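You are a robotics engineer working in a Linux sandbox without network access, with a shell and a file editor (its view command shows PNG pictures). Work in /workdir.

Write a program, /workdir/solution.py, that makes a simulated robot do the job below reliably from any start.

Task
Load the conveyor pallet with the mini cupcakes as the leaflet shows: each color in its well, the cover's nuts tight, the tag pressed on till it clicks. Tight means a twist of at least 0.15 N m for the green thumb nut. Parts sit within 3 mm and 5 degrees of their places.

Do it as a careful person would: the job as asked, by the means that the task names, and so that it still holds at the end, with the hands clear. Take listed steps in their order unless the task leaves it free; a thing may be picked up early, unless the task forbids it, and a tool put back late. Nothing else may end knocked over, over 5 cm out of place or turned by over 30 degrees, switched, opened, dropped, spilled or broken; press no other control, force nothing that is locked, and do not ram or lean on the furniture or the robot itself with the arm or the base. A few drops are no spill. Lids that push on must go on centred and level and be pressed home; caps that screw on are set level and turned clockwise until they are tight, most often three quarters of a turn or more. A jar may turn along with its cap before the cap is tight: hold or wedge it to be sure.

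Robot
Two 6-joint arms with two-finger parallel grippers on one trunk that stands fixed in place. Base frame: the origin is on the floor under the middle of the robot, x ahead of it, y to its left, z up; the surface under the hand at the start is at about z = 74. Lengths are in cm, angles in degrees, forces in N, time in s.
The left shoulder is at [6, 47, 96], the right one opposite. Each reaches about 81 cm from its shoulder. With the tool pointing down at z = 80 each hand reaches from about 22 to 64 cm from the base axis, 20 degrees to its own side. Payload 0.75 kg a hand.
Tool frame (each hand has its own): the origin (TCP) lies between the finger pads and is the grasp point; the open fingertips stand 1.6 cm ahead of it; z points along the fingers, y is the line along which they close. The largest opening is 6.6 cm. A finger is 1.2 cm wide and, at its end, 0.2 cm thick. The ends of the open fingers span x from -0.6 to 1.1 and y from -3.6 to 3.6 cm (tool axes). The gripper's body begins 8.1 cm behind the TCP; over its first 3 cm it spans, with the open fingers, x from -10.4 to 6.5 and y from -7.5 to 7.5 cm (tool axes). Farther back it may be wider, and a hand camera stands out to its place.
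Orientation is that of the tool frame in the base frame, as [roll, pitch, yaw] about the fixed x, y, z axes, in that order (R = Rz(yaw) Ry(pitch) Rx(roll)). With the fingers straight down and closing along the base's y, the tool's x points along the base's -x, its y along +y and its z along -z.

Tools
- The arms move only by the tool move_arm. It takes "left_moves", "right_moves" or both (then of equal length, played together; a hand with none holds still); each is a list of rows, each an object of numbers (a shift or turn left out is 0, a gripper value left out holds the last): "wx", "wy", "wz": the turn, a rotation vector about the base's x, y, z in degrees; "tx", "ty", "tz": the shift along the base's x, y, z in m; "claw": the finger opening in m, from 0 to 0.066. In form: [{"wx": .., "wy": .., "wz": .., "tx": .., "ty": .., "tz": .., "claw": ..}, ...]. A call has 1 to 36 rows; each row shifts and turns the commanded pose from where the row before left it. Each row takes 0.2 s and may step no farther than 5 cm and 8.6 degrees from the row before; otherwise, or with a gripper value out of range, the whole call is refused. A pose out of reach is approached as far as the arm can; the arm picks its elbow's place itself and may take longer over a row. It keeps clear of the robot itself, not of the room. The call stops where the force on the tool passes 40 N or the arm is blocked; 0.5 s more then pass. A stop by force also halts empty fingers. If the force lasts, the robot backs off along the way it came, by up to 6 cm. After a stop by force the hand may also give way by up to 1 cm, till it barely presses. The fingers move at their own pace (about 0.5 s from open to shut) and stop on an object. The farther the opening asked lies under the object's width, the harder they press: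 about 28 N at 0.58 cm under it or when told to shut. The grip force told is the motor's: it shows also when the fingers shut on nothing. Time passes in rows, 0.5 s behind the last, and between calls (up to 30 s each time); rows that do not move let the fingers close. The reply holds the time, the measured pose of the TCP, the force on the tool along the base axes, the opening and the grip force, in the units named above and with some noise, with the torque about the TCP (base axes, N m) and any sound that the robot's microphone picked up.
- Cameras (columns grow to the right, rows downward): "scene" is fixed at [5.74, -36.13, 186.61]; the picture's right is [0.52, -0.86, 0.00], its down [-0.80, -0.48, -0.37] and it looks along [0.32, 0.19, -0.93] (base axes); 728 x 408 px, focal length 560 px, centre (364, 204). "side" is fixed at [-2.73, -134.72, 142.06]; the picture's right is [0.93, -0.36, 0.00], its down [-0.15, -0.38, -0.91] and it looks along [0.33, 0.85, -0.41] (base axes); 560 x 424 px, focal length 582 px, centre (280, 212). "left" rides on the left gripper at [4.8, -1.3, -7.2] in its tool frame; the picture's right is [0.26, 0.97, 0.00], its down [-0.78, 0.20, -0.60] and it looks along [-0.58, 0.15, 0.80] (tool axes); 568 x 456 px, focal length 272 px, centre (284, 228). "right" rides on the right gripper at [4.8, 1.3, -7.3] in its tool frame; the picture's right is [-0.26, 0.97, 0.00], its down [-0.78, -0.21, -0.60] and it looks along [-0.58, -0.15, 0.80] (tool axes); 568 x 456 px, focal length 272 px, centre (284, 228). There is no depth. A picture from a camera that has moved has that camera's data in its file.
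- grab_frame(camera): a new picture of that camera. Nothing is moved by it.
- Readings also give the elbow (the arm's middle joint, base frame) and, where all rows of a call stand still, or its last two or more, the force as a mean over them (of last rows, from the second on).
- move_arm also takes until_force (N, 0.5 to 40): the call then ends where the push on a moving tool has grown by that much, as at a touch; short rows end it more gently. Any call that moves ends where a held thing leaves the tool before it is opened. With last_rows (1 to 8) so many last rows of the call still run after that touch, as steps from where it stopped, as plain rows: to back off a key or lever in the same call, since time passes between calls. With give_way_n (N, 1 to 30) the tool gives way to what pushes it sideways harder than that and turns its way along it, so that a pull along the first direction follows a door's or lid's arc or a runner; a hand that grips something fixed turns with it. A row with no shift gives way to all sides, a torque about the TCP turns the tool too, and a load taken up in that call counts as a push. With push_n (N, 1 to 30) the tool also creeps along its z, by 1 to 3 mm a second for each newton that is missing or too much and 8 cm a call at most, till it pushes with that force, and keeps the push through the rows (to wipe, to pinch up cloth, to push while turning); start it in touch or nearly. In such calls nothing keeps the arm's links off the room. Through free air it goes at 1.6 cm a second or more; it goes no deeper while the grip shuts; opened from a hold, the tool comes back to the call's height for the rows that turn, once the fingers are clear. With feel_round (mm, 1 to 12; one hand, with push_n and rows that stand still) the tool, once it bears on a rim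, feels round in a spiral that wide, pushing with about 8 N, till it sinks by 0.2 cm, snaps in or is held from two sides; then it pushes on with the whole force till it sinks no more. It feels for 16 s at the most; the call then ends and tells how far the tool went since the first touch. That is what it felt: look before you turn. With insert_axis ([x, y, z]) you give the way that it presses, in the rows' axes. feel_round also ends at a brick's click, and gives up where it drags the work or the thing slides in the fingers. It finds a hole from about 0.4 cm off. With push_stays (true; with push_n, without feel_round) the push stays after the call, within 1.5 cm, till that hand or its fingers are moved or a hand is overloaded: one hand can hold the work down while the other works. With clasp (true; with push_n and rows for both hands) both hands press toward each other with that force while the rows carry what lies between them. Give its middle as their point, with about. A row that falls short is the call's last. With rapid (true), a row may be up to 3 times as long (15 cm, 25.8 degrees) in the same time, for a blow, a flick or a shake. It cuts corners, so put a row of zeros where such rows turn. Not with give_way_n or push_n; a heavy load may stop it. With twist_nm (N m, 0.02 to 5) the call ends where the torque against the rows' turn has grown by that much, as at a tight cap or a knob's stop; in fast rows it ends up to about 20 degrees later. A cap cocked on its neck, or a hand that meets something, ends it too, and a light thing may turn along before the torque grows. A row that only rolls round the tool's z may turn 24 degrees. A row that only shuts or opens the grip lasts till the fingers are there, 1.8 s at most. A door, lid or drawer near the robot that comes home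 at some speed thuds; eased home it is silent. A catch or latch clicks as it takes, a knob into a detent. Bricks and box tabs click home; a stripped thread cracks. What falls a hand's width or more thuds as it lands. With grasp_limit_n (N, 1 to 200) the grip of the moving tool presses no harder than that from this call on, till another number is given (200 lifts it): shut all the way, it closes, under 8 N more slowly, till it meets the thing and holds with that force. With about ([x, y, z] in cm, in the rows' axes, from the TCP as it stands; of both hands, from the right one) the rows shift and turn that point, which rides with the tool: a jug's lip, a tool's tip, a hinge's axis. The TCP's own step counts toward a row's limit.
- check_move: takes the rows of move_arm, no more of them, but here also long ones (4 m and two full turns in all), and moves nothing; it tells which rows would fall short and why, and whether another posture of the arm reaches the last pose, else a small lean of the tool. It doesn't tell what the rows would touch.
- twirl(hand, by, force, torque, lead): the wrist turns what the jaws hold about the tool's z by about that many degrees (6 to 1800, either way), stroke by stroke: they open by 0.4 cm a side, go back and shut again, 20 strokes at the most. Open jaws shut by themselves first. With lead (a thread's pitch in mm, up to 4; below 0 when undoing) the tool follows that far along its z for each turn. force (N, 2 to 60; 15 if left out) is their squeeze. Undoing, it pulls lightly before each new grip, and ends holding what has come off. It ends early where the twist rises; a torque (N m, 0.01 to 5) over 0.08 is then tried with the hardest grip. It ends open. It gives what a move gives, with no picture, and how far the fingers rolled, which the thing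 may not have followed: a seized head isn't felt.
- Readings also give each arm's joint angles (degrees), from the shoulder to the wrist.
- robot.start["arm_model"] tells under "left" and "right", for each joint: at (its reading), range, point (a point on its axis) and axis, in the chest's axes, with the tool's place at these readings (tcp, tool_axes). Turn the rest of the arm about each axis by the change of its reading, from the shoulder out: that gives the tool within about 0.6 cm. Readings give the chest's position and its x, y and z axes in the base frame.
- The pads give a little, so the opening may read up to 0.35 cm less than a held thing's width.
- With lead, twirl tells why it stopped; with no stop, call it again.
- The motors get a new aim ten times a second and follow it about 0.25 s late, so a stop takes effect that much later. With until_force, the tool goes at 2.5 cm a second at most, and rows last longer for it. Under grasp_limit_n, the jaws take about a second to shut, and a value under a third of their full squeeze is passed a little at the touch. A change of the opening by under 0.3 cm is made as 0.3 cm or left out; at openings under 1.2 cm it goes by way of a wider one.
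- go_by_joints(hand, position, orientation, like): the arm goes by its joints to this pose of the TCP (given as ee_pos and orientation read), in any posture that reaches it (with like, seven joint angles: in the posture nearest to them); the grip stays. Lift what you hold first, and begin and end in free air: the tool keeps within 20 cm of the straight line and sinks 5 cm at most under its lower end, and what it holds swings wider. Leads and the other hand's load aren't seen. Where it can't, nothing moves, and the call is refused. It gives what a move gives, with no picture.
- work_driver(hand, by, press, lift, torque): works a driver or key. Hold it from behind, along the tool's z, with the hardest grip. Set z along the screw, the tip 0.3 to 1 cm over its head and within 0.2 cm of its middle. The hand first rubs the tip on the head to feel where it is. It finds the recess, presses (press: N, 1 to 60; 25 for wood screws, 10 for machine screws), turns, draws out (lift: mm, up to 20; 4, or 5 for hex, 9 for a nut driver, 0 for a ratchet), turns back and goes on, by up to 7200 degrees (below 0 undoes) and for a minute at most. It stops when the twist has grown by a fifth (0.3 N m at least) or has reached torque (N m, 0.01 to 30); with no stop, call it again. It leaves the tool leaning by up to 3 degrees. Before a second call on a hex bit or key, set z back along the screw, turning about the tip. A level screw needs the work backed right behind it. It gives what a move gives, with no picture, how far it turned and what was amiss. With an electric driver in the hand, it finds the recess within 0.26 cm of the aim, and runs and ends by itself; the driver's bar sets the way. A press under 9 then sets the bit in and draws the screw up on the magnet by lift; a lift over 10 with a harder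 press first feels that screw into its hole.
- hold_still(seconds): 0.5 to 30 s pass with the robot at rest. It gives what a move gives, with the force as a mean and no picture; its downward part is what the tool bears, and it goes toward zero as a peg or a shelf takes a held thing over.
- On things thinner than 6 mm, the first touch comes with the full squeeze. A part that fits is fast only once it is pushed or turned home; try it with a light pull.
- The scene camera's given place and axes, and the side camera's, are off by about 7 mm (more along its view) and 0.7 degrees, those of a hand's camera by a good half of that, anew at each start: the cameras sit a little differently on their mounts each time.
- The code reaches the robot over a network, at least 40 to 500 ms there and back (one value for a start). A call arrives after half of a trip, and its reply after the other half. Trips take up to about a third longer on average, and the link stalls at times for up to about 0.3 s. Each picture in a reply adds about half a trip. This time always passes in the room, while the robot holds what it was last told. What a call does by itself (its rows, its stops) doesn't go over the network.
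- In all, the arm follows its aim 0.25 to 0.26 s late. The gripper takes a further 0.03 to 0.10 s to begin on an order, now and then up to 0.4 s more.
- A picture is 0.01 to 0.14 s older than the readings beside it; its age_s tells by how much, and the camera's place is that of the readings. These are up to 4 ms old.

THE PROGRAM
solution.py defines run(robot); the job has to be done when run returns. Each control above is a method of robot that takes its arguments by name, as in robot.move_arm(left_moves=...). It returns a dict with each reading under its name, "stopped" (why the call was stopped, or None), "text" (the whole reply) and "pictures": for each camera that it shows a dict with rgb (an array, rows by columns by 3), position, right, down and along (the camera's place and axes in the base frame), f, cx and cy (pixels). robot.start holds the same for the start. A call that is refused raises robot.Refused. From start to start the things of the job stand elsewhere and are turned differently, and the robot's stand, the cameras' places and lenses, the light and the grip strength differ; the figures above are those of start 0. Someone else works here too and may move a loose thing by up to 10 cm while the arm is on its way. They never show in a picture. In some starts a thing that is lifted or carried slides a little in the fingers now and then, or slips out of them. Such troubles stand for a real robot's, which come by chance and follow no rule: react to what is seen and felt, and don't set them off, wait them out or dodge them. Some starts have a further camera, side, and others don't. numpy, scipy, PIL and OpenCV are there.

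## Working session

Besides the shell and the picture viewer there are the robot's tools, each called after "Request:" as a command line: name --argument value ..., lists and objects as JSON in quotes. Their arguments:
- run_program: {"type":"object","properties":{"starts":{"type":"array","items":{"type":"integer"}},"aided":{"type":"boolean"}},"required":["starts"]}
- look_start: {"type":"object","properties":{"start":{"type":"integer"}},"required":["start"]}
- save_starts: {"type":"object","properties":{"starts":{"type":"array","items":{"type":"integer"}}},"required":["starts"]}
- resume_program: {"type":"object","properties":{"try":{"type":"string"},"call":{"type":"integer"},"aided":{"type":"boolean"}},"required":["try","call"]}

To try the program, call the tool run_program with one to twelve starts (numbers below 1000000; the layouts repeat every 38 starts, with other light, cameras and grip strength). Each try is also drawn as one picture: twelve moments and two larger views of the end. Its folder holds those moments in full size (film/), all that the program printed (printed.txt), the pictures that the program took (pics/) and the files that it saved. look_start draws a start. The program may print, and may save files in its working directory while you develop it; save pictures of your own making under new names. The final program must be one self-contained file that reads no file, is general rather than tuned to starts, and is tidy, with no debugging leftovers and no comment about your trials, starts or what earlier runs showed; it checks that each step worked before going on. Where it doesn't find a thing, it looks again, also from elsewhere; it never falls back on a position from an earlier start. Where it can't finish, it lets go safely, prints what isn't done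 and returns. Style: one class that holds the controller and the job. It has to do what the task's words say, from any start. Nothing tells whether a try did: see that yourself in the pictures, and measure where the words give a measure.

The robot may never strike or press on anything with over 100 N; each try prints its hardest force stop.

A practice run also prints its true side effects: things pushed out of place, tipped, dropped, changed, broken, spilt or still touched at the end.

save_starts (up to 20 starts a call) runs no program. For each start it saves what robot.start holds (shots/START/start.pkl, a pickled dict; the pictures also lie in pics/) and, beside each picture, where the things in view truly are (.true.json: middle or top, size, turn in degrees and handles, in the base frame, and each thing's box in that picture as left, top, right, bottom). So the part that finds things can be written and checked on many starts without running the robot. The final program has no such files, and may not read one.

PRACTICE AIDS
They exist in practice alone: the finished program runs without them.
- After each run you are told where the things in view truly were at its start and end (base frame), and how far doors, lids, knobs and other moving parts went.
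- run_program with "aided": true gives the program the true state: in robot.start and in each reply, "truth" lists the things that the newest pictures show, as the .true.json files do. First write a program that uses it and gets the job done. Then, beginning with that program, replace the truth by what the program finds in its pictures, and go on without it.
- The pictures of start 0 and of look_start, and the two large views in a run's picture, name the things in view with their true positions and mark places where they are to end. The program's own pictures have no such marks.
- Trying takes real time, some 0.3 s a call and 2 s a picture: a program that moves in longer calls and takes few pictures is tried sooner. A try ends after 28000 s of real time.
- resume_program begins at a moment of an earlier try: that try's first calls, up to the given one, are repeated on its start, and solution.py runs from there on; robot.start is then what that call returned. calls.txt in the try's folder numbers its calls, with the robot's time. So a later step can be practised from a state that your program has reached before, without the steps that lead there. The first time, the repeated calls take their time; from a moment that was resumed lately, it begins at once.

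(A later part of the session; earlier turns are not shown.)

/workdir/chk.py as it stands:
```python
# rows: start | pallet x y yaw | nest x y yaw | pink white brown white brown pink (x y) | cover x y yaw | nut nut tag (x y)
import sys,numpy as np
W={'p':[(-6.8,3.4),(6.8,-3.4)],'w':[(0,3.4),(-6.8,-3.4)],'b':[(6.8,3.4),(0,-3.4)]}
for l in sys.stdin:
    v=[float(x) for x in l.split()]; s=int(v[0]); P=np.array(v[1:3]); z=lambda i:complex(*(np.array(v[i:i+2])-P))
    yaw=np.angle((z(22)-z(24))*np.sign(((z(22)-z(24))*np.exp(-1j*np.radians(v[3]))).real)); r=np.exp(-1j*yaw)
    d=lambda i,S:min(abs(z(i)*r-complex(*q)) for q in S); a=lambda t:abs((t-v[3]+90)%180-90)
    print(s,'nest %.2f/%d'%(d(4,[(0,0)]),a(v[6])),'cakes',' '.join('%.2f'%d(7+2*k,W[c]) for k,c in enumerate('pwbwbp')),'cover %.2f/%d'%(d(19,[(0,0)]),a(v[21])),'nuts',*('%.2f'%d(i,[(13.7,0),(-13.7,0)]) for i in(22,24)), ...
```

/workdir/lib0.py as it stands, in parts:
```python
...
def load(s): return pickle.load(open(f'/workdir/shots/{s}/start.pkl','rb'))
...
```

```bash
cd /workdir && f=$(grep -l "== seat_cupcake" runs/036*/log.txt | head -1); echo $f; grep -E "settle<hover<set_down|hover<set_down<seat|lower<set_down<seat|watch.*cupcake|set_down .* cupcake" $f | cut -c1-200 | sed -n 1,75p
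```

```text
runs/036_start1008/log.txt
t86 settle<hover<set_down right [34.81 14.94 77.96] err [-0.02 -0.18 -0.36] [-0.3  0.   0. ] F [-5.6, -9.1, 1.6] w 2.62 
t87 settle<hover<set_down right [34.81 14.94 77.96] err [-0.12 -0.17 -0.35] [-0.4  0.1  0.1] F [-2.9, -5.6, 1.3] w 2.62 
t88 settle<hover<set_down right [34.81 14.94 77.96] err [-0.13 -0.04 -0.1 ] [-0.2  0.2  0.2] F [-1.3, -0.1, 0.1] w 2.62 
   #56 watch right brown cupcake ok p0.94 l160 s0 true [27.2, 12.2, 79.3] tilt 0 off [ 0.29  0.41 -0.03] rel [1.11 0.04 3.42] tl 0.6
   #57 watch right brown cupcake ok p0.89 l163 s0 true [47.2, -13.9, 82.9] tilt 0 off [0.76 0.57 0.01] rel [1.06 0.02 3.46] tl 0.3
t299 hover<set_down<seat_cupcake right [ 47.84 -13.54  80.5 ] err [-0.09 -0.14 -0.12] [-0.4  0.2 -0.1] F [1.8, 2.2, -0.5] w 4.06 
   #58 watch right brown cupcake ok p0.91 l157 s0 true [47.3, -13.9, 79.7] tilt 1 off [ 0.72  0.57 -0.03] rel [1.04 0.01 3.5 ] tl 0.3
t301 settle<hover<set_down right [ 47.8  -13.55  80.53] err [ 0.03 -0.04  0.02] [ 0.1 -0.   0.1] F [0.7, 0.5, -0.5] w 4.06 
t303 lower<set_down<seat_cupcake right [ 47.8  -13.55  78.83] err [-0.06 -0.09 -0.13] [-0.1  0.2 -0.3] F [3.7, 2.7, -0.4] w 4.06 
   #59 set_down right brown cupcake ok p0.92 l267 s0 true [47.2, -14.0, 77.9] tilt 0 off [0.61 0.51 0.05] rel [6.81 3.34 1.26] tl 0.1
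   #64 watch right pink cupcake ok p0.92 l152 s1 true [58.3, -30.0, 79.6] tilt 0 off [ 0.99  0.73 -0.08] rel [ 1.09 -0.01  3.34] tl 0.2
   #65 watch right pink cupcake ok p0.93 l157 s2 true [47.0, -0.4, 82.8] tilt 1 off [0.7  0.65 0.  ] rel [1.14 0.02 3.76] tl 0.9
t328 hover<set_down<seat_cupcake right [47.47  0.05 80.84] err [-0.17 -0.16 -0.24] [-0.2  0.1 -0. ] F [3.4, 3.6, -1.1] w 3.81 
   #66 watch right pink cupcake ok p0.93 l155 s0 true [47.1, -0.4, 79.9] tilt 1 off [ 0.72  0.71 -0.09] rel [ 1.11 -0.01  3.83] tl 1.1
t330 settle<hover<set_down right [47.41  0.06 80.9 ] err [-0.11 -0.04  0.15] [-0.3  0.3 -0.2] F [9.7, 11.0, -1.0] w 3.81 
t331 settle<hover<set_down right [47.41  0.06 80.9 ] err [-0.19 -0.09 -0.15] [-0.3  0.2  0.2] F [7.5, 8.7, -1.4] w 3.81 
t333 settle<hover<set_down right [47.41  0.06 80.9 ] err [-0.09 -0.01 -0.08] [-0.1  0.3  0.1] F [1.3, 1.3, -2.1] w 3.81 
t335 lower<set_down<seat_cupcake right [47.4   0.06 79.2 ] err [ 0.01  0.03 -0.26] [-0.1  0.1  0.1] F [0.0, 0.9, -0.6] w 3.81 
   #67 set_down right pink cupcake ok p0.90 l261 s2 true [46.9, -0.5, 77.9] tilt 0 off [0.51 0.49 0.16] rel [-6.68  3.3   1.35] tl 0.3
   #72 watch right white cupcake ok p0.88 l162 s1 true [30.0, -11.6, 79.6] tilt 0 off [ 0.67  0.38 -0.08] rel [ 0.32 -0.01  3.28] tl 0.5
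   #73 watch right white cupcake ok p0.96 l171 s0 true [47.2, -7.2, 83.2] tilt 0 off [ 0.71  0.59 -0.07] rel [ 0.32 -0.01  3.29] tl 0.6
t361 hover<set_down<seat_cupcake right [48.01 -6.48 80.18] err [-0.02  0.06 -0.31] [-0.1  0.   0.1] F [-0.9, -0.9, 0.2] w 3.81 
   #74 watch right white cupcake ok p0.97 l199 s0 true [47.1, -7.3, 79.9] tilt 0 off [ 0.69  0.61 -0.01] rel [ 0.31 -0.    3.3 ] tl 0.7
t362 settle<hover<set_down right [48.01 -6.5  80.2 ] err [-0.07 -0.02 -0.04] [-0.1  0.1  0.1] F [1.6, 1.1, -1.3] w 3.81 
t364 settle<hover<set_down right [48.01 -6.5  80.2 ] err [-0.04  0.03 -0.05] [ 0.  -0.   0.1] F [0.6, 0.4, -0.5] w 3.81 
t366 lower<set_down<seat_cupcake right [48.   -6.49 78.5 ] err [ 0.    0.03 -0.2 ] [-0.   0.1  0.1] F [-3.7, -3.9, 0.2] w 3.81 
   #75 set_down right white cupcake ok p0.91 l319 s0 true [47.1, -7.3, 77.9] tilt 0 off [0.58 0.64 0.09] rel [0.   3.34 1.29] tl 0.1
   #80 watch left white cupcake ok p1.00 l92 s2 true [43.0, 13.7, 79.6] tilt 0 off [ 0.29  0.46 -0.02] rel [ 0.49 -0.05  3.42] tl 0.5
   #81 watch left white cupcake ok p1.00 l93 s1 true [40.1, -0.5, 82.8] tilt 1 off [0.64 0.4  0.04] rel [ 0.51 -0.01  3.46] tl 0.8
t398 hover<set_down<seat_cupcake left [40.87 -0.12 80.41] err [0.05 0.04 0.1 ] [-0.  -0.3 -0. ] F [3.5, -4.8, -1.2] w 4.13 
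   #82 watch left white cupcake ok p1.00 l169 s0 true [40.2, -0.5, 79.5] tilt 1 off [0.53 0.41 0.06] rel [ 0.5  -0.01  3.45] tl 0.8
t400 settle<hover<set_down left [40.86 -0.11 80.39] err [ 0.06 -0.01  0.37] [ 0.  -0.1  0.1] F [5.0, -8.3, -3.0] w 4.13 
t401 settle<hover<set_down left [40.86 -0.11 80.39] err [-0.06  0.14 -0.35] [0.4 0.2 0.1] F [1.4, -3.2, -1.0] w 4.13 
t402 settle<hover<set_down left [40.86 -0.11 80.39] err [ 0.05 -0.07  0.02] [ 0.1 -0.  -0. ] F [1.6, -4.0, -1.0] w 4.13 
t405 lower<set_down<seat_cupcake left [40.86 -0.11 78.69] err [-0.18  0.12 -0.15] [0.1 0.2 0.1] F [3.2, -4.3, -0.4] w 4.13 
   #83 set_down left white cupcake ok p0.97 l316 s1 true [40.3, -0.5, 77.9] tilt 0 off [0.44 0.47 0.13] rel [-6.8  -3.41  1.32] tl 0.2
   #88 watch right brown cupcake ok p0.86 l163 s1 true [31.7, 1.1, 79.5] tilt 0 off [ 0.53  0.46 -0.07] rel [ 0.9  -0.09  3.41] tl 0.5
   #89 watch right brown cupcake ok p0.91 l153 s1 true [40.4, -7.1, 83.0] tilt 0 off [ 0.76  0.64 -0.24] rel [0.78 0.06 3.58] tl 2.2
t438 hover<set_down<seat_cupcake right [40.97 -6.84 80.56] err [0.13 0.05 0.01] [ 0.2  0.  -0.1] F [-3.4, -3.1, -1.5] w 3.88 
   #90 watch right brown cupcake ok p1.00 l148 s0 true [40.1, -7.5, 79.8] tilt 0 off [ 0.78  0.64 -0.21] rel [0.8  0.07 3.55] tl 3.1
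t440 settle<hover<set_down right [40.99 -6.84 80.54] err [0.09 0.04 0.07] [ 0.1 -0.  -0.2] F [-1.2, -1.5, -0.8] w 3.88 
t441 settle<hover<set_down right [40.99 -6.84 80.54] err [-0.01  0.11  0.  ] [ 0.2 -0.1 -0.1] F [0.4, -1.2, -0.7] w 3.92 
t442 settle<hover<set_down right [40.99 -6.84 80.54] err [-0.06  0.06 -0.02] [0.1 0.1 0.1] F [-1.0, -0.6, -0.9] w 3.92 
t444 lower<set_down<seat_cupcake right [40.99 -6.83 78.84] err [-0.11 -0.08 -0.17] [-0.3  0.2  0.2] F [1.1, 1.0, 0.0] w 3.88 
   #91 set_down right brown cupcake ok p0.99 l280 s0 true [40.4, -7.3, 77.9] tilt 0 off [0.54 0.51 0.09] rel [ 0.01 -3.37  1.29] tl 0.2
   #96 watch right pink cupcake ok p0.87 l205 s1 true [25.9, -22.2, 79.5] tilt 0 off [0.93 0.26 0.01] rel [ 0.13 -0.08  3.2 ] tl 0.4
   #97 watch right pink cupcake ok p0.78 l198 s0 true [40.1, -14.2, 82.7] tilt 0 off [ 0.81  0.49 -0.05] rel [ 0.12 -0.08  3.24] tl 0.7
t473 hover<set_down<seat_cupcake right [ 41.11 -13.45  80.12] err [-0.15 -0.13 -0.25] [ 0.1  0.2 -0.1] F [1.9, 1.4, -0.5] w 3.81 
   #98 watch right pink cupcake ok p0.84 l198 s0 true [40.5, -14.0, 79.9] tilt 0 off [ 0.77  0.54 -0.07] rel [ 0.11 -0.08  3.25] tl 0.6
t475 settle<hover<set_down right [ 41.1  -13.46  80.14] err [-0.07 -0.18 -0.08] [-0.3  0.2 -0.1] F [5.4, 4.5, -1.2] w 3.81 
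t476 settle<hover<set_down right [ 41.1  -13.46  80.14] err [-0.01 -0.08 -0.05] [-0.1  0.  -0. ] F [2.0, 1.1, -1.7] w 3.81 
t478 settle<hover<set_down right [ 41.1  -13.46  80.14] err [ 0.1   0.02 -0.01] [ 0.2 -0.2 -0. ] F [-2.5, -2.1, -0.8] w 3.81 
t480 lower<set_down<seat_cupcake right [ 41.1  -13.46  78.44] err [ 0.07  0.02 -0.02] [ 0.2 -0.2 -0. ] F [-0.9, -1.3, -0.9] w 3.81 
   #99 set_down right pink cupcake ok p1.00 l316 s1 true [40.2, -14.2, 77.9] tilt 0 off [0.7  0.5  0.11] rel [ 6.9  -3.59  1.32] tl 0.3
```

```bash
cd /workdir && cat > q5.py <<'E'
import pickle,glob,numpy as np,os
np.set_printoptions(suppress=True,precision=3,linewidth=200)
inv=np.linalg.inv
W=[(-6.8,3.4),(0,3.4),(6.8,3.4),(-6.8,-3.4),(0,-3.4),(6.8,-3.4)]
z=lambda t:complex(*t['centre'][:2])
out=[]
for f in sorted(glob.glob('runs/0[234]*/log.pkl')):
    if int(f[5:8])<27: continue
    try: L=pickle.load(open(f,'rb'))
    except Exception as e: continue
    if not L or not L[-1].get('truth'): continue
    # all distinct loaded states (the pallet creeps, which dithers the rounding)
    S={}
    for e in L:
        T=e['truth'] or []
        P=[t for t in T if t['name']=='conveyor pallet']; N=[t for t in T if t['name']=='nest plate' and abs(t['centre'][2]-77.8)<.05]
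        C=[t for t in T if 'mini' in t['name'] and abs(t['centre'][2]-77.9)<.05]
        if P and N and len(C)==6 and 'screw' in e['tag']:
            pal=[p for k,c,p in e['things'] if k=='pallet'][0]; yaw=np.arctan2(pal[1,0],pal[0,0])
            nuts=[t for t in T if 'nut' in t['name'] and 77.7<t['centre'][2]<78.7 and abs(abs(z(t)-z(P[0]))-13.7)<.3]
            q=np.array([(z(t)-z(P[0])) for t in C+N])
            S[tuple(z(t) for t in C+N+P)]=(q,yaw,[z(t)-z(P[0]) for t in nuts])
    if not S: continue
    ys=[np.angle(n*np.sign((n*np.exp(-1j*y)).real)*np.exp(-1j*y)) for q,y,ns in S.values() for n in ns]
    dy=np.mean(ys) if ys else 0
    Q=np.array([q*np.exp(-1j*(y+dy)) for q,y,_ in S.values()])
    offs=np.array([[v-complex(*min(W,key=lambda w:abs(v-complex(*w)))) for v in q[:6]] for q in Q]).mean(0); n=Q[:,6].mean()
    out.append((f,offs,n))
    print(f[5:-8],len(S),'dy %.2f'%np.degrees(dy),abs(offs).round(2),'nest %.2f'%abs(n),abs(offs-n).round(2))
A=np.concatenate([abs(o) for _,o,_ in out]); B=np.concatenate([abs(o-n) for _,o,n in out])
print(np.histogram(A,np.arange(0,.42,.03))[0],np.histogram(B,np.arange(0,.42,.03))[0])
R=pickle.load(open('q3.pkl','rb')); R=[r for r in R if abs(r[4]['true'])<0.6]
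for k in('est','foot'):
    v=np.array([r[3][k]-r[3]['true'] for r in R]); print(k,v.mean(),v.real.std(),v.imag.std())
E
python q5.py
```

```text
027_start0 19 dy 0.63 [0.06 0.13 0.07 0.12 0.15 0.1 ] nest 0.07 [0.12 0.07 0.01 0.06 0.1  0.09]
027_start1 19 dy 0.16 [0.14 0.16 0.09 0.11 0.14 0.04] nest 0.06 [0.13 0.18 0.06 0.08 0.11 0.08]
027_start11 14 dy -0.41 [0.07 0.06 0.24 0.21 0.05 0.17] nest 0.09 [0.12 0.05 0.15 0.16 0.06 0.14]
027_start12 16 dy -0.81 [0.08 0.2  0.12 0.12 0.12 0.06] nest 0.07 [0.13 0.13 0.17 0.06 0.13 0.11]
027_start2 13 dy 0.11 [0.13 0.19 0.12 0.12 0.15 0.1 ] nest 0.05 [0.09 0.23 0.15 0.13 0.15 0.08]
027_start24 21 dy -0.16 [0.13 0.11 0.05 0.07 0.2  0.15] nest 0.07 [0.1  0.13 0.11 0.05 0.17 0.09]
027_start4 7 dy 0.12 [0.12 0.07 0.03 0.09 0.   0.06] nest 0.10 [0.13 0.16 0.13 0.14 0.1  0.14]
027_start6 10 dy -0.72 [0.1  0.07 0.16 0.1  0.08 0.18] nest 0.02 [0.1  0.08 0.14 0.08 0.09 0.18]
027_start8 35 dy 0.18 [0.02 0.23 0.15 0.15 0.12 0.22] nest 0.08 [0.09 0.18 0.08 0.12 0.04 0.14]
027_start9 17 dy -0.09 [0.17 0.08 0.11 0.07 0.06 0.09] nest 0.10 [0.11 0.17 0.15 0.12 0.15 0.17]
030_start15 22 dy -0.36 [0.21 0.18 0.05 0.16 0.05 0.18] nest 0.10 [0.13 0.08 0.06 0.09 0.12 0.09]
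030_start16 28 dy 0.09 [0.1  0.1  0.09 0.11 0.18 0.15] nest 0.08 [0.05 0.05 0.07 0.04 0.12 0.14]
030_start20 15 dy -0.75 [0.05 0.09 0.22 0.1  0.1  0.12] nest 0.09 [0.11 0.16 0.13 0.14 0.12 0.17]
030_start21 26 dy 0.74 [0.17 0.01 0.15 0.15 0.18 0.14] nest 0.07 [0.12 0.07 0.15 0.17 0.15 0.08]
030_start27 25 dy -0.37 [0.15 0.13 0.06 0.17 0.1  0.19] nest 0.06 [0.16 0.15 0.08 0.16 0.1  0.14]
030_start29 14 dy 0.47 [0.1  0.1  0.09 0.1  0.22 0.12] nest 0.07 [0.17 0.05 0.14 0.14 0.16 0.05]
030_start3 21 dy 0.57 [0.12 0.02 0.11 0.04 0.21 0.15] nest 0.06 [0.18 0.04 0.06 0.1  0.15 0.14]
030_start31 23 dy 0.19 [0.07 0.06 0.02 0.01 0.05 0.13] nest 0.11 [0.04 0.16 0.12 0.1  0.14 0.13]
030_start33 24 dy 0.26 [0.17 0.07 0.16 0.06 0.07 0.02] nest 0.09 [0.08 0.04 0.1  0.04 0.02 0.11]
030_start34 20 dy 0.28 [0.11 0.11 0.17 0.18 0.12 0.07] nest 0.04 [0.09 0.15 0.14 0.14 0.16 0.11]
030_start35 25 dy 0.21 [0.19 0.21 0.05 0.05 0.05 0.1 ] nest 0.09 [0.12 0.13 0.14 0.1  0.06 0.04]
030_start5 26 dy 0.64 [0.03 0.08 0.1  0.16 0.09 0.17] nest 0.09 [0.06 0.11 0.18 0.16 0.17 0.12]
031_start29 24 dy 0.60 [0.16 0.1  0.1  0.15 0.17 0.16] nest 0.07 [0.16 0.14 0.05 0.11 0.1  0.11]
031_start31 25 dy 0.28 [0.17 0.23 0.03 0.08 0.08 0.16] nest 0.09 [0.1  0.15 0.11 0.04 0.15 0.21]
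031_start35 25 dy 0.20 [0.1  0.08 0.15 0.09 0.06 0.08] nest 0.04 [0.15 0.12 0.15 0.13 0.07 0.11]
031_start38 25 dy 0.80 [0.25 0.13 0.17 0.02 0.21 0.17] nest 0.08 [0.17 0.05 0.09 0.08 0.13 0.09]
031_start39 25 dy 0.04 [0.13 0.11 0.1  0.05 0.06 0.08] nest 0.07 [0.18 0.11 0.12 0.06 0.11 0.14]
031_start40 24 dy 0.01 [0.1  0.21 0.1  0.09 0.07 0.14] nest 0.04 [0.12 0.18 0.09 0.08 0.11 0.13]
031_start42 21 dy 0.20 [0.3  0.17 0.09 0.06 0.03 0.18] nest 0.10 [0.21 0.08 0.09 0.16 0.12 0.08]
031_start44 28 dy -0.68 [0.14 0.18 0.02 0.2  0.04 0.11] nest 0.09 [0.14 0.09 0.1  0.14 0.13 0.1 ]
031_start45 22 dy 0.96 [0.05 0.07 0.18 0.11 0.11 0.25] nest 0.09 [0.13 0.16 0.13 0.14 0.1  0.17]
031_start46 24 dy 0.28 [0.08 0.11 0.16 0.19 0.15 0.09] nest 0.02 [0.1  0.12 0.18 0.19 0.13 0.07]
031_start47 28 dy -0.10 [0.16 0.13 0.16 0.09 0.18 0.15] nest 0.01 [0.16 0.11 0.16 0.1  0.18 0.15]
031_start48 18 dy -0.45 [0.18 0.11 0.2  0.15 0.14 0.07] nest 0.07 [0.18 0.16 0.17 0.08 0.1  0.14]
[12 22 36 42 29 33 19  8  2  0  1  0  0] [ 2 19 32 47 58 39  5  2  0  0  0  0  0]
est (0.08532984635274192-0.006478991459162755j) 0.10420045909834005 0.0940092606408465
foot (0.08776280102073779+0.009353700099541883j) 0.10621771106192374 0.0926926881764077
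```

Request:
run_program --starts '[3025,3026,3027,3028,3029,3030,3031,3032,3033,3034,3035,3036]'

```text
start 3025: the program ran to its end; ended at 1385 s after 641 calls; force stops 0; side effects: none; picture: runs/043_start3025/film.png
truly, at the start (base frame, cm): conveyor pallet middle [51.5, -8.5, 75.9], turned -90.0 degrees; nest plate middle [40.6, -49.7, 75.8], turned -116.0 degrees; pink mini cupcake middle [44.8, -28.8, 76.7], turned 5.0 degrees; white mini cupcake middle [35.8, 12.1, 76.7], turned -141.0 degrees; brown mini cupcake middle [33.9, -11.0, 76.7], turned 12.0 degrees; white mini cupcake middle [38.1, -26.5, 76.7], turned -175.0 degrees; brown mini cupcake middle [33.1, 4.1, 76.7], turned -33.0 degrees; pink mini cupcake middle [29.6, -27.0, 76.7], turned 177.0 degrees; clear cover middle [47.2, 26.0, 77.9], turned -4.0 degrees; green thumb nut middle [42.4, 12.0, 74.8], turned 50.0 degrees; green thumb nut middle [63.3, 11.5, 74.8], turned 101.0 degrees; orange tag middle [31.6, -20.9, 74.9], turned -176.0 degrees
truly, at the end (base frame, cm): conveyor pallet middle [45.6, -5.9, 75.9], turned -87.0 degrees; nest plate middle [45.5, -5.8, 77.8], turned -87.0 degrees; pink mini cupcake middle [48.6, 1.2, 77.9], turned 38.0 degrees; white mini cupcake middle [41.7, 0.9, 77.9], turned -139.0 degrees; brown mini cupcake middle [49.3, -12.5, 77.9], turned 15.0 degrees; white mini cupcake middle [48.8, -5.8, 77.9], turned 173.0 degrees; brown mini cupcake middle [42.3, -6.0, 77.9], turned -65.0 degrees; pink mini cupcake middle [42.4, -12.9, 77.9], turned 180.0 degrees; clear cover middle [45.7, -5.8, 80.5], turned -87.0 degrees; green thumb nut middle [44.8, 7.8, 77.8], turned -38.0 degrees; green thumb nut middle [46.4, -19.5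, 77.8], turned 88.0 degrees; orange tag middle [40.8, -19.9, 76.1], turned -127.0 degrees
The pallet is loaded.

start 3026: the program ran to its end; ended at 1376 s after 609 calls; force stops 0; side effects: none; picture: runs/043_start3026/film.png
truly, at the start (base frame, cm): conveyor pallet middle [46.5, -3.5, 75.9], turned -90.0 degrees; nest plate middle [39.4, -43.1, 75.8], turned -29.0 degrees; pink mini cupcake middle [40.9, -25.0, 76.7], turned -20.0 degrees; white mini cupcake middle [30.8, 17.2, 76.7], turned 100.0 degrees; brown mini cupcake middle [31.8, 0.1, 76.7], turned 179.0 degrees; white mini cupcake middle [32.7, -14.1, 76.7], turned 111.0 degrees; brown mini cupcake middle [24.3, -4.6, 76.7], turned -42.0 degrees; pink mini cupcake middle [31.2, -23.5, 76.7], turned 92.0 degrees; clear cover middle [38.5, 38.2, 77.9], turned -54.0 degrees; green thumb nut middle [53.2, 15.8, 74.8], turned -107.0 degrees; green thumb nut middle [41.0, 16.4, 74.8], turned 65.0 degrees; orange tag middle [47.6, -24.7, 74.9], turned 85.0 degrees
truly, at the end (base frame, cm): conveyor pallet middle [45.6, -4.4, 75.9], turned -88.0 degrees; nest plate middle [45.6, -4.3, 77.8], turned 92.0 degrees; pink mini cupcake middle [42.3, -11.3, 77.9], turned -4.0 degrees; white mini cupcake middle [41.8, 2.4, 77.9], turned 102.0 degrees; brown mini cupcake middle [49.1, -11.1, 77.9], turned 166.0 degrees; white mini cupcake middle [48.8, -4.2, 77.9], turned 67.0 degrees; brown mini cupcake middle [42.2, -4.5, 77.9], turned -55.0 degrees; pink mini cupcake middle [48.8, 2.6, 77.9], turned 123.0 degrees; clear cover middle [45.7, -4.3, 80.5], turned -88.0 degrees; green thumb nut middle [46.1, -18.1, 77.8], turned -75.0 degrees; green thumb nut middle [45.1,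 9.3, 77.8], turned -20.0 degrees; orange tag middle [40.5, -18.4, 76.1], turned 147.0 degrees
The pallet is loaded.

start 3027: the program ran to its end; ended at 1416 s after 588 calls; force stops 0; side effects: none; picture: runs/043_start3027/film.png
truly, at the start (base frame, cm): conveyor pallet middle [50.4, -1.3, 75.9], turned -93.0 degrees; nest plate middle [42.6, -46.1, 75.8], turned -42.0 degrees; pink mini cupcake middle [36.9, -15.3, 76.7], turned 109.0 degrees; white mini cupcake middle [36.5, 15.0, 76.7], turned -56.0 degrees; brown mini cupcake middle [34.9, 0.6, 76.7], turned -3.0 degrees; white mini cupcake middle [35.2, -7.1, 76.7], turned 54.0 degrees; brown mini cupcake middle [27.0, 12.5, 76.7], turned 151.0 degrees; pink mini cupcake middle [29.9, -15.0, 76.7], turned 0.0 degrees; clear cover middle [43.2, 38.1, 77.9], turned -43.0 degrees; green thumb nut middle [25.2, -1.1, 74.8], turned -155.0 degrees; green thumb nut middle [51.4, 18.8, 74.8], turned 143.0 degrees; orange tag middle [44.5, -22.6, 74.9], turned 59.0 degrees; cupcake pallet leaflet middle [73.7, -7.2, 87.3], turned -83.0 degrees
truly, at the end (base frame, cm): conveyor pallet middle [48.1, -2.1, 75.9], turned -91.0 degrees; nest plate middle [48.0, -2.1, 77.8], turned 89.0 degrees; pink mini cupcake middle [44.5, -8.8, 77.9], turned 108.0 degrees; white mini cupcake middle [44.7, 4.9, 77.9], turned -57.0 degrees; brown mini cupcake middle [51.2, -9.0, 77.9], turned -19.0 degrees; white mini cupcake middle [51.5, -2.2, 77.9], turned -5.0 degrees; brown mini cupcake middle [44.6, -2.1, 77.9], turned -180.0 degrees; pink mini cupcake middle [51.5, 4.6, 77.9], turned 45.0 degrees; clear cover middle [48.1, -2.2, 80.5], turned -91.0 degrees; green thumb nut middle [47.9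, -15.8, 77.8], turned -142.0 degrees; green thumb nut middle [48.3, 11.6, 77.8], turned 47.0 degrees; orange tag middle [42.3, -15.8, 76.1], turned 120.0 degrees
The pallet is loaded.

start 3028: the program ran to its end; ended at 1352 s after 590 calls; force stops 0; side effects: none; picture: runs/043_start3028/film.png
truly, at the start (base frame, cm): conveyor pallet middle [46.5, -8.5, 75.9], turned -90.0 degrees; nest plate middle [47.0, -49.6, 75.8], turned -30.0 degrees; pink mini cupcake middle [45.2, -29.7, 76.7], turned 22.0 degrees; white mini cupcake middle [24.4, 1.7, 76.7], turned 179.0 degrees; brown mini cupcake middle [24.2, -21.0, 76.7], turned 57.0 degrees; white mini cupcake middle [30.9, -12.2, 76.7], turned 81.0 degrees; brown mini cupcake middle [32.2, 0.5, 76.7], turned -27.0 degrees; pink mini cupcake middle [33.9, -26.6, 76.7], turned 74.0 degrees; clear cover middle [51.0, 25.4, 77.9], turned 1.0 degrees; green thumb nut middle [48.2, 14.2, 74.8], turned -74.0 degrees; green thumb nut middle [58.4, 1.6, 74.8], turned -136.0 degrees; orange tag middle [59.9, -25.9, 74.9], turned 9.0 degrees
truly, at the end (base frame, cm): conveyor pallet middle [45.0, -6.4, 75.9], turned -84.0 degrees; nest plate middle [45.0, -6.4, 77.8], turned 96.0 degrees; pink mini cupcake middle [47.6, 0.6, 77.9], turned 43.0 degrees; white mini cupcake middle [40.9, 0.0, 77.9], turned 79.0 degrees; brown mini cupcake middle [49.0, -12.7, 77.9], turned 92.0 degrees; white mini cupcake middle [48.2, -6.1, 77.9], turned 43.0 degrees; brown mini cupcake middle [41.6, -6.6, 77.9], turned -52.0 degrees; pink mini cupcake middle [42.3, -13.4, 77.9], turned 94.0 degrees; clear cover middle [44.9, -6.3, 80.5], turned -84.0 degrees; green thumb nut middle [43.5, 7.3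, 77.8], turned -161.0 degrees; green thumb nut middle [46.4, -20.0, 77.8], turned -11.0 degrees; orange tag middle [40.8, -20.7, 76.1], turned 28.0 degrees
The pallet is loaded.

start 3029: the program ran to its end; ended at 1380 s after 688 calls; force stops 0; side effects: none; picture: runs/043_start3029/film.png
truly, at the start (base frame, cm): conveyor pallet middle [51.5, 1.5, 75.9], turned -90.0 degrees; nest plate middle [45.2, -39.5, 75.8], turned 26.0 degrees; pink mini cupcake middle [34.6, -10.1, 76.7], turned 98.0 degrees; white mini cupcake middle [30.8, 16.8, 76.7], turned -77.0 degrees; brown mini cupcake middle [38.5, 16.7, 76.7], turned 101.0 degrees; white mini cupcake middle [32.5, 5.2, 76.7], turned 61.0 degrees; brown mini cupcake middle [58.4, 28.9, 76.7], turned -88.0 degrees; pink mini cupcake middle [39.3, -21.0, 76.7], turned -156.0 degrees; clear cover middle [39.3, 41.5, 77.9], turned -101.0 degrees; green thumb nut middle [63.5, 15.3, 74.8], turned -82.0 degrees; green thumb nut middle [59.1, 21.7, 74.8], turned -19.0 degrees; orange tag middle [63.6, 7.4, 74.9], turned -168.0 degrees
truly, at the end (base frame, cm): conveyor pallet middle [44.3, 1.7, 75.9], turned -85.0 degrees; nest plate middle [44.2, 1.7, 77.8], turned 95.0 degrees; pink mini cupcake middle [47.1, 8.7, 77.9], turned 117.0 degrees; white mini cupcake middle [47.4, 1.9, 77.9], turned -26.0 degrees; brown mini cupcake middle [48.0, -4.8, 77.9], turned 65.0 degrees; white mini cupcake middle [40.2, 8.1, 77.9], turned 82.0 degrees; brown mini cupcake middle [40.8, 1.2, 77.9], turned -67.0 degrees; pink mini cupcake middle [41.4, -5.2, 77.9], turned -151.0 degrees; clear cover middle [44.3, 1.6, 80.5], turned -85.0 degrees; green thumb nut middle [45.5, -12.0, 77.8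], turned -107.0 degrees; green thumb nut middle [43.1, 15.3, 77.8], turned -101.0 degrees; orange tag middle [39.9, -12.5, 76.1], turned -124.0 degrees
At 75 s: the brown cupcake isn't where it should be
The pallet is loaded.

start 3030: the program ran to its end; ended at 1460 s after 668 calls; force stops 0; side effects: none; picture: runs/043_start3030/film.png
truly, at the start (base frame, cm): conveyor pallet middle [49.3, -12.3, 75.9], turned -85.0 degrees; nest plate middle [50.7, -59.9, 75.8], turned -3.0 degrees; pink mini cupcake middle [24.6, -19.9, 76.7], turned 65.0 degrees; white mini cupcake middle [33.9, 8.8, 76.7], turned 15.0 degrees; brown mini cupcake middle [33.5, -15.9, 76.7], turned 20.0 degrees; white mini cupcake middle [55.4, -41.1, 76.7], turned 165.0 degrees; brown mini cupcake middle [34.1, -5.9, 76.7], turned 143.0 degrees; pink mini cupcake middle [32.8, -40.3, 76.7], turned -9.0 degrees; clear cover middle [47.2, 24.3, 77.9], turned 8.0 degrees; green thumb nut middle [44.1, 10.4, 74.8], turned -75.0 degrees; green thumb nut middle [54.6, 11.3, 74.8], turned -131.0 degrees; orange tag middle [46.7, -41.4, 74.9], turned 176.0 degrees
truly, at the end (base frame, cm): conveyor pallet middle [39.1, -10.7, 75.9], turned -82.0 degrees; nest plate middle [39.1, -10.7, 77.8], turned 98.0 degrees; pink mini cupcake middle [36.5, -17.9, 77.9], turned 60.0 degrees; white mini cupcake middle [34.8, -4.5, 77.9], turned 39.0 degrees; brown mini cupcake middle [35.7, -11.1, 77.9], turned 12.0 degrees; white mini cupcake middle [42.3, -10.4, 77.9], turned -176.0 degrees; brown mini cupcake middle [43.3, -17.0, 77.9], turned 135.0 degrees; pink mini cupcake middle [41.6, -3.5, 77.9], turned 29.0 degrees; clear cover middle [39.2, -10.6, 80.5],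 turned -82.0 degrees; green thumb nut middle [37.3, 2.9, 77.8], turned -159.0 degrees; green thumb nut middle [41.0, -24.3, 77.8], turned -113.0 degrees; orange tag middle [35.5, -25.1, 76.1], turned -147.0 degrees
At 230 s: the nest has slid down in the fingers
The pallet is loaded.

start 3031: the program ran to its end; ended at 1439 s after 639 calls; force stops 0; side effects: none; picture: runs/043_start3031/film.png
truly, at the start (base frame, cm): conveyor pallet middle [46.5, -9.9, 75.9], turned -89.0 degrees; nest plate middle [50.7, -50.2, 75.8], turned 175.0 degrees; pink mini cupcake middle [40.1, -34.1, 76.7], turned 71.0 degrees; white mini cupcake middle [33.5, 6.0, 76.7], turned -43.0 degrees; brown mini cupcake middle [31.8, -9.6, 76.7], turned -3.0 degrees; white mini cupcake middle [32.9, -19.0, 76.7], turned 54.0 degrees; brown mini cupcake middle [30.3, -1.9, 76.7], turned -52.0 degrees; pink mini cupcake middle [32.1, -34.4, 76.7], turned 126.0 degrees; clear cover middle [45.8, 20.5, 77.9], turned 10.0 degrees; green thumb nut middle [24.1, -6.3, 74.8], turned -93.0 degrees; green thumb nut middle [60.6, 1.0, 74.8], turned 161.0 degrees; orange tag middle [23.2, -12.3, 74.9], turned -82.0 degrees
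truly, at the end (base frame, cm): conveyor pallet middle [44.9, -6.4, 75.9], turned -84.0 degrees; nest plate middle [44.8, -6.4, 77.8], turned -84.0 degrees; pink mini cupcake middle [42.2, -13.5, 77.9], turned 106.0 degrees; white mini cupcake middle [40.7, 0.1, 77.9], turned -35.0 degrees; brown mini cupcake middle [41.5, -6.8, 77.9], turned -28.0 degrees; white mini cupcake middle [48.1, -6.2, 77.9], turned 29.0 degrees; brown mini cupcake middle [48.9, -12.9, 77.9], turned -62.0 degrees; pink mini cupcake middle [47.5, 0.6, 77.9], turned 151.0 degrees; clear cover middle [45.0, -6.5, 80.5], turned -84.0 degrees; green thumb nut middle [46.5, -20.0, 77.8], turned 138.0 degrees; green thumb nut middle [43.4, 7.2, 77.8], turned 125.0 degrees; orange tag middle [40.9, -20.8, 76.1], turned -153.0 degrees
At 989 s: stopped in row 5 (left hand): the held thing left the tool; the commanded pose is now the measured one
The pallet is loaded.

start 3032: the program ran to its end; ended at 1384 s after 708 calls; force stops 0; side effects: none; picture: runs/043_start3032/film.png
truly, at the start (base frame, cm): conveyor pallet middle [52.0, -10.2, 75.9], turned -91.0 degrees; nest plate middle [39.9, -49.2, 75.8], turned -103.0 degrees; pink mini cupcake middle [37.9, -19.3, 76.7], turned 92.0 degrees; white mini cupcake middle [30.8, 3.4, 76.7], turned 39.0 degrees; brown mini cupcake middle [38.9, -4.4, 76.7], turned 4.0 degrees; white mini cupcake middle [30.8, -9.2, 76.7], turned -118.0 degrees; brown mini cupcake middle [38.5, -13.0, 76.7], turned -175.0 degrees; pink mini cupcake middle [31.4, -23.4, 76.7], turned -179.0 degrees; clear cover middle [47.5, 30.8, 77.9], turned -160.0 degrees; green thumb nut middle [35.7, 13.4, 74.8], turned 137.0 degrees; green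 thumb nut middle [58.7, 14.8, 74.8], turned 14.0 degrees; orange tag middle [63.7, -13.4, 74.9], turned -76.0 degrees
truly, at the end (base frame, cm): conveyor pallet middle [43.5, -6.0, 75.9], turned -88.0 degrees; nest plate middle [43.4, -6.0, 77.8], turned -88.0 degrees; pink mini cupcake middle [40.1, -13.0, 77.9], turned 96.0 degrees; white mini cupcake middle [39.9, 0.7, 77.9], turned 56.0 degrees; brown mini cupcake middle [40.0, -6.2, 77.9], turned -52.0 degrees; white mini cupcake middle [46.6, -5.9, 77.9], turned -162.0 degrees; brown mini cupcake middle [47.0, -12.8, 77.9], turned -173.0 degrees; pink mini cupcake middle [46.7, 1.0, 77.9], turned 168.0 degrees; clear cover middle [43.6, -6.0, 80.5], turned 92.0 degrees; green thumb nut middle [43.1, 7.7, 77.8], turned 50.0 degrees; green thumb nut middle [43.9, -19.7, 77.8], turned 16.0 degrees; orange tag middle [38.3, -19.9, 76.1], turned -14.0 degrees
The pallet is loaded.

start 3033: the program ran to its end; ended at 1414 s after 690 calls; force stops 0; side effects: none; picture: runs/043_start3033/film.png
truly, at the start (base frame, cm): conveyor pallet middle [55.3, -19.3, 75.9], turned -90.0 degrees; nest plate middle [51.5, -51.9, 75.8], turned -2.0 degrees; pink mini cupcake middle [30.5, -29.4, 76.7], turned 84.0 degrees; white mini cupcake middle [56.4, 7.3, 76.7], turned -36.0 degrees; brown mini cupcake middle [40.0, -4.6, 76.7], turned -2.0 degrees; white mini cupcake middle [31.9, -10.4, 76.7], turned 4.0 degrees; brown mini cupcake middle [44.3, 9.4, 76.7], turned 119.0 degrees; pink mini cupcake middle [42.7, -39.0, 76.7], turned 174.0 degrees; clear cover middle [53.6, 26.3, 77.9], turned 6.0 degrees; green thumb nut middle [28.9, -4.2, 74.8], turned -95.0 degrees; green thumb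 nut middle [59.8, 0.7, 74.8], turned 167.0 degrees; orange tag middle [42.4, -26.5, 74.9], turned 54.0 degrees
truly, at the end (base frame, cm): conveyor pallet middle [42.0, -10.6, 75.9], turned -87.0 degrees; nest plate middle [42.1, -10.5, 77.8], turned 93.0 degrees; pink mini cupcake middle [45.1, -3.6, 77.9], turned 101.0 degrees; white mini cupcake middle [38.4, -4.0, 77.9], turned -49.0 degrees; brown mini cupcake middle [45.9, -17.2, 77.9], turned 0.0 degrees; white mini cupcake middle [45.4, -10.5, 77.9], turned -39.0 degrees; brown mini cupcake middle [38.7, -10.8, 77.9], turned 77.0 degrees; pink mini cupcake middle [39.0, -17.5, 77.9], turned -155.0 degrees; clear cover middle [42.1, -10.6, 80.5], turned -87.0 degrees; green thumb nut middle [42.8, -24.3, 77.8], turned -62.0 degrees; green thumb nut middle [41.3, 3.1, 77.8], turned 141.0 degrees; orange tag middle [37.2, -24.7, 76.1], turned -166.0 degrees
The pallet is loaded.

start 3034: the program ran to its end; ended at 1346 s after 679 calls; force stops 0; side effects: none; picture: runs/043_start3034/film.png
truly, at the start (base frame, cm): conveyor pallet middle [53.8, -6.8, 75.9], turned -91.0 degrees; nest plate middle [52.8, -46.5, 75.8], turned 7.0 degrees; pink mini cupcake middle [35.2, -20.6, 76.7], turned -84.0 degrees; white mini cupcake middle [39.1, 9.7, 76.7], turned 164.0 degrees; brown mini cupcake middle [41.2, -10.7, 76.7], turned 11.0 degrees; white mini cupcake middle [31.4, 12.1, 76.7], turned -54.0 degrees; brown mini cupcake middle [31.8, 2.9, 76.7], turned 81.0 degrees; pink mini cupcake middle [44.8, -30.4, 76.7], turned -59.0 degrees; clear cover middle [46.4, 27.1, 77.9], turned -7.0 degrees; green thumb nut middle [34.3, -3.8, 74.8], turned -124.0 degrees; green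 thumb nut middle [40.1, -3.0, 74.8], turned -57.0 degrees; orange tag middle [62.0, -31.1, 74.9], turned -35.0 degrees
truly, at the end (base frame, cm): conveyor pallet middle [43.9, -3.9, 75.9], turned -86.0 degrees; nest plate middle [43.8, -3.9, 77.8], turned 94.0 degrees; pink mini cupcake middle [40.8, -11.0, 77.9], turned -80.0 degrees; white mini cupcake middle [47.3, -3.7, 77.9], turned 151.0 degrees; brown mini cupcake middle [47.7, -10.5, 77.9], turned 16.0 degrees; white mini cupcake middle [40.0, 2.7, 77.9], turned -36.0 degrees; brown mini cupcake middle [40.5, -4.2, 77.9], turned 25.0 degrees; pink mini cupcake middle [46.8, 3.0, 77.9], turned -54.0 degrees; clear cover middle [43.8, -3.9, 80.5], turned -86.0 degrees; green thumb nut middle [42.9, 9.8, 77.8], turned -151.0 degrees; green thumb nut middle [44.9, -17.5, 77.8], turned -56.0 degrees; orange tag middle [39.3, -18.0, 76.1], turned 45.0 degrees
The pallet is loaded.

start 3035: the program ran to its end; ended at 1431 s after 698 calls; force stops 0; side effects: none; picture: runs/043_start3035/film.png
truly, at the start (base frame, cm): conveyor pallet middle [56.8, -4.8, 75.9], turned -88.0 degrees; nest plate middle [47.3, -38.0, 75.8], turned 1.0 degrees; pink mini cupcake middle [39.9, -16.2, 76.7], turned 147.0 degrees; white mini cupcake middle [39.6, 16.3, 76.7], turned 106.0 degrees; brown mini cupcake middle [38.6, -2.1, 76.7], turned 4.0 degrees; white mini cupcake middle [35.7, -9.2, 76.7], turned 88.0 degrees; brown mini cupcake middle [41.6, 5.2, 76.7], turned 0.0 degrees; pink mini cupcake middle [45.3, -26.6, 76.7], turned -100.0 degrees; clear cover middle [65.2, 36.1, 77.9], turned 14.0 degrees; green thumb nut middle [50.6, 16.6, 74.8], turned -142.0 degrees; green thumb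 nut middle [68.7, 20.4, 74.8], turned -9.0 degrees; orange tag middle [63.3, -26.6, 74.9], turned -13.0 degrees
truly, at the end (base frame, cm): conveyor pallet middle [46.8, -4.6, 75.9], turned -85.0 degrees; nest plate middle [46.9, -4.7, 77.8], turned 95.0 degrees; pink mini cupcake middle [43.9, -11.7, 77.9], turned 151.0 degrees; white mini cupcake middle [43.0, 1.9, 77.9], turned 111.0 degrees; brown mini cupcake middle [43.5, -4.9, 77.9], turned -21.0 degrees; white mini cupcake middle [50.1, -4.4, 77.9], turned 47.0 degrees; brown mini cupcake middle [50.7, -11.3, 77.9], turned -10.0 degrees; pink mini cupcake middle [49.6, 2.3, 77.9], turned -64.0 degrees; clear cover middle [46.8, -4.5, 80.5], turned -85.0 degrees; green thumb nut middle [45.7, 9.0, 77.8], turned 106.0 degrees; green thumb nut middle [48.0, -18.3, 77.8], turned -65.0 degrees; orange tag middle [42.4, -18.8, 76.1], turned 23.0 degrees
The pallet is loaded.

start 3036: the program ran to its end; ended at 1688 s after 751 calls; force stops 0; side effects: none; picture: runs/043_start3036/film.png
truly, at the start (base frame, cm): conveyor pallet middle [59.9, -3.0, 75.9], turned -88.0 degrees; nest plate middle [51.2, -44.9, 75.8], turned -165.0 degrees; pink mini cupcake middle [42.8, -14.8, 76.7], turned 90.0 degrees; white mini cupcake middle [40.6, 22.7, 76.7], turned -70.0 degrees; brown mini cupcake middle [42.7, 0.3, 76.7], turned 10.0 degrees; white mini cupcake middle [39.9, -7.8, 76.7], turned 58.0 degrees; brown mini cupcake middle [40.5, 10.5, 76.7], turned -24.0 degrees; pink mini cupcake middle [40.4, -22.0, 76.7], turned 118.0 degrees; clear cover middle [60.4, 37.4, 77.9], turned 170.0 degrees; green thumb nut middle [63.6, 17.8, 74.8], turned -170.0 degrees; green thumb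 nut middle [48.8, 16.2, 74.8], turned -178.0 degrees; orange tag middle [33.1, 0.8, 74.9], turned 55.0 degrees
truly, at the end (base frame, cm): conveyor pallet middle [46.8, -4.4, 75.9], turned -88.0 degrees; nest plate middle [46.7, -4.3, 77.8], turned -88.0 degrees; pink mini cupcake middle [43.4, -11.3, 77.9], turned 95.0 degrees; white mini cupcake middle [43.1, 2.5, 77.9], turned -83.0 degrees; brown mini cupcake middle [50.3, -11.1, 77.9], turned 55.0 degrees; white mini cupcake middle [50.2, -4.3, 77.9], turned 15.0 degrees; brown mini cupcake middle [43.4, -4.2, 77.9], turned -4.0 degrees; pink mini cupcake middle [50.0, 2.6, 77.9], turned 90.0 degrees; clear cover middle [46.8, -4.4, 80.5], turned 92.0 degrees; green thumb nut middle [47.2, -18.1, 77.8], turned -169.0 degrees; green thumb nut middle [46.4, 9.3, 77.8], turned 74.0 degrees; orange tag middle [41.6, -18.3, 76.1], turned 72.0 degrees
At 132 s: the brown cupcake isn't where it should be
The pallet is loaded.
```

```bash
cd /workdir && python chk.py <<'E'
3025 45.6 -5.9 -87 45.5 -5.8 -87 48.6 1.2 41.7 0.9 49.3 -12.5 48.8 -5.8 42.3 -6.0 42.4 -12.9 45.7 -5.8 -87 44.8 7.8 46.4 -19.5 40.8 -19.9
3026 45.6 -4.4 -88 45.6 -4.3 92 42.3 -11.3 41.8 2.4 49.1 -11.1 48.8 -4.2 42.2 -4.5 48.8 2.6 45.7 -4.3 -88 46.1 -18.1 45.1 9.3 40.5 -18.4
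3027 48.1 -2.1 -91 48.0 -2.1 89 44.5 -8.8 44.7 4.9 51.2 -9.0 51.5 -2.2 44.6 -2.1 51.5 4.6 48.1 -2.2 -91 47.9 -15.8 48.3 11.6 42.3 -15.8
3028 45.0 -6.4 -84 45.0 -6.4 96 47.6 0.6 40.9 0.0 49.0 -12.7 48.2 -6.1 41.6 -6.6 42.3 -13.4 44.9 -6.3 -84 43.5 7.3 46.4 -20.0 40.8 -20.7
3029 44.3 1.7 -85 44.2 1.7 95 47.1 8.7 47.4 1.9 48.0 -4.8 40.2 8.1 40.8 1.2 41.4 -5.2 44.3 1.6 -85 45.5 -12.0 43.1 15.3 39.9 -12.5
3030 39.1 -10.7 -82 39.1 -10.7 98 36.5 -17.9 34.8 -4.5 35.7 -11.1 42.3 -10.4 43.3 -17.0 41.6 -3.5 39.2 -10.6 -82 37.3 2.9 41.0 -24.3 35.5 -25.1
3031 44.9 -6.4 -84 44.8 -6.4 -84 42.2 -13.5 40.7 0.1 41.5 -6.8 48.1 -6.2 48.9 -12.9 47.5 0.6 45.0 -6.5 -84 46.5 -20.0 43.4 7.2 40.9 -20.8
3032 43.5 -6.0 -88 43.4 -6.0 -88 40.1 -13.0 39.9 0.7 40.0 -6.2 46.6 -5.9 47.0 -12.8 46.7 1.0 43.6 -6.0 92 43.1 7.7 43.9 -19.7 38.3 -19.9
3033 42.0 -10.6 -87 42.1 -10.5 93 45.1 -3.6 38.4 -4.0 45.9 -17.2 45.4 -10.5 38.7 -10.8 39.0 -17.5 42.1 -10.6 -87 42.8 -24.3 41.3 3.1 37.2 -24.7
3034 43.9 -3.9 -86 43.8 -3.9 94 40.8 -11.0 47.3 -3.7 47.7 -10.5 40.0 2.7 40.5 -4.2 46.8 3.0 43.8 -3.9 -86 42.9 9.8 44.9 -17.5 39.3 -18.0
3035 46.8 -4.6 -85 46.9 -4.7 95 43.9 -11.7 43.0 1.9 43.5 -4.9 50.1 -4.4 50.7 -11.3 49.6 2.3 46.8 -4.5 -85 45.7 9.0 48.0 -18.3 42.4 -18.8
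3036 46.8 -4.4 -88 46.7 -4.3 -88 43.4 -11.3 43.1 2.5 50.3 -11.1 50.2 -4.3 43.4 -4.2 50.0 2.6 46.8 -4.4 92 47.2 -18.1 46.4 9.3 41.6 -18.3
E
grep -n -i "left the tool\|thud\|heard" runs/043_start3031/calls.txt | head; awk '{print}' runs/043_start3031/calls.txt | sed -n 1,3p | cut -c1-200; grep -nE " 9(7|8|9)[0-9](\.[0-9])? ?s" runs/043_start3031/calls.txt | cut -c1-200
```

```text
3025 nest 0.14/0 cakes 0.11 0.24 0.09 0.22 0.14 0.20 cover 0.14/0 nuts 0.02 0.08 tag 0.11
3026 nest 0.10/0 cakes 0.15 0.20 0.15 0.21 0.02 0.09 cover 0.14/0 nuts 0.01 0.01 tag 0.01
3027 nest 0.10/0 cakes 0.11 0.18 0.21 0.05 0.11 0.11 cover 0.10/0 nuts 0.00 0.00 tag 0.02
3028 nest 0.00/0 cakes 0.14 0.00 0.14 0.19 0.16 0.13 cover 0.14/0 nuts 0.09 0.05 tag 0.09
3029 nest 0.10/0 cakes 0.07 0.30 0.28 0.14 0.23 0.20 cover 0.10/0 nuts 0.05 0.05 tag 0.05
3030 nest 0.00/0 cakes 0.15 0.08 0.07 0.23 0.09 0.05 cover 0.14/0 nuts 0.05 0.06 tag 0.09
3031 nest 0.10/0 cakes 0.10 0.14 0.03 0.26 0.20 0.14 cover 0.14/0 nuts 0.05 0.05 tag 0.05
3032 nest 0.10/0 cakes 0.23 0.00 0.14 0.30 0.14 0.10 cover 0.10/0 nuts 0.01 0.01 tag 0.06
3033 nest 0.14/0 cakes 0.08 0.17 0.13 0.09 0.10 0.08 cover 0.10/0 nuts 0.06 0.05 tag 0.04
3034 nest 0.10/0 cakes 0.22 0.05 0.11 0.07 0.05 0.13 cover 0.10/0 nuts 0.04 0.06 tag 0.08
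3035 nest 0.14/0 cakes 0.09 0.16 0.09 0.12 0.22 0.16 cover 0.10/0 nuts 0.07 0.07 tag 0.03
3036 nest 0.14/0 cakes 0.20 0.23 0.10 0.00 0.30 0.10 cover 0.00/0 nuts 0.01 0.01 tag 0.06
1 0.9 s go_by_joints
2 5.9 s move_arm
3 6.9 s go_by_joints
455:455 973.2 s move_arm
456:456 973.5 s grab_frame
457:457 976.0 s move_arm
458:458 976.3 s grab_frame
459:459 978.6 s move_arm
460:460 978.9 s grab_frame
461:461 980.7 s move_arm
462:462 982.2 s move_arm
463:463 983.9 s move_arm
464:464 985.5 s move_arm
465:465 986.5 s move_arm
466:466 988.9 s move_arm
467:467 990.1 s move_arm
468:468 992.2 s move_arm
469:469 993.3 s go_by_joints
470:470 997.5 s move_arm
471:471 997.8 s grab_frame
472:472 999.9 s move_arm
```

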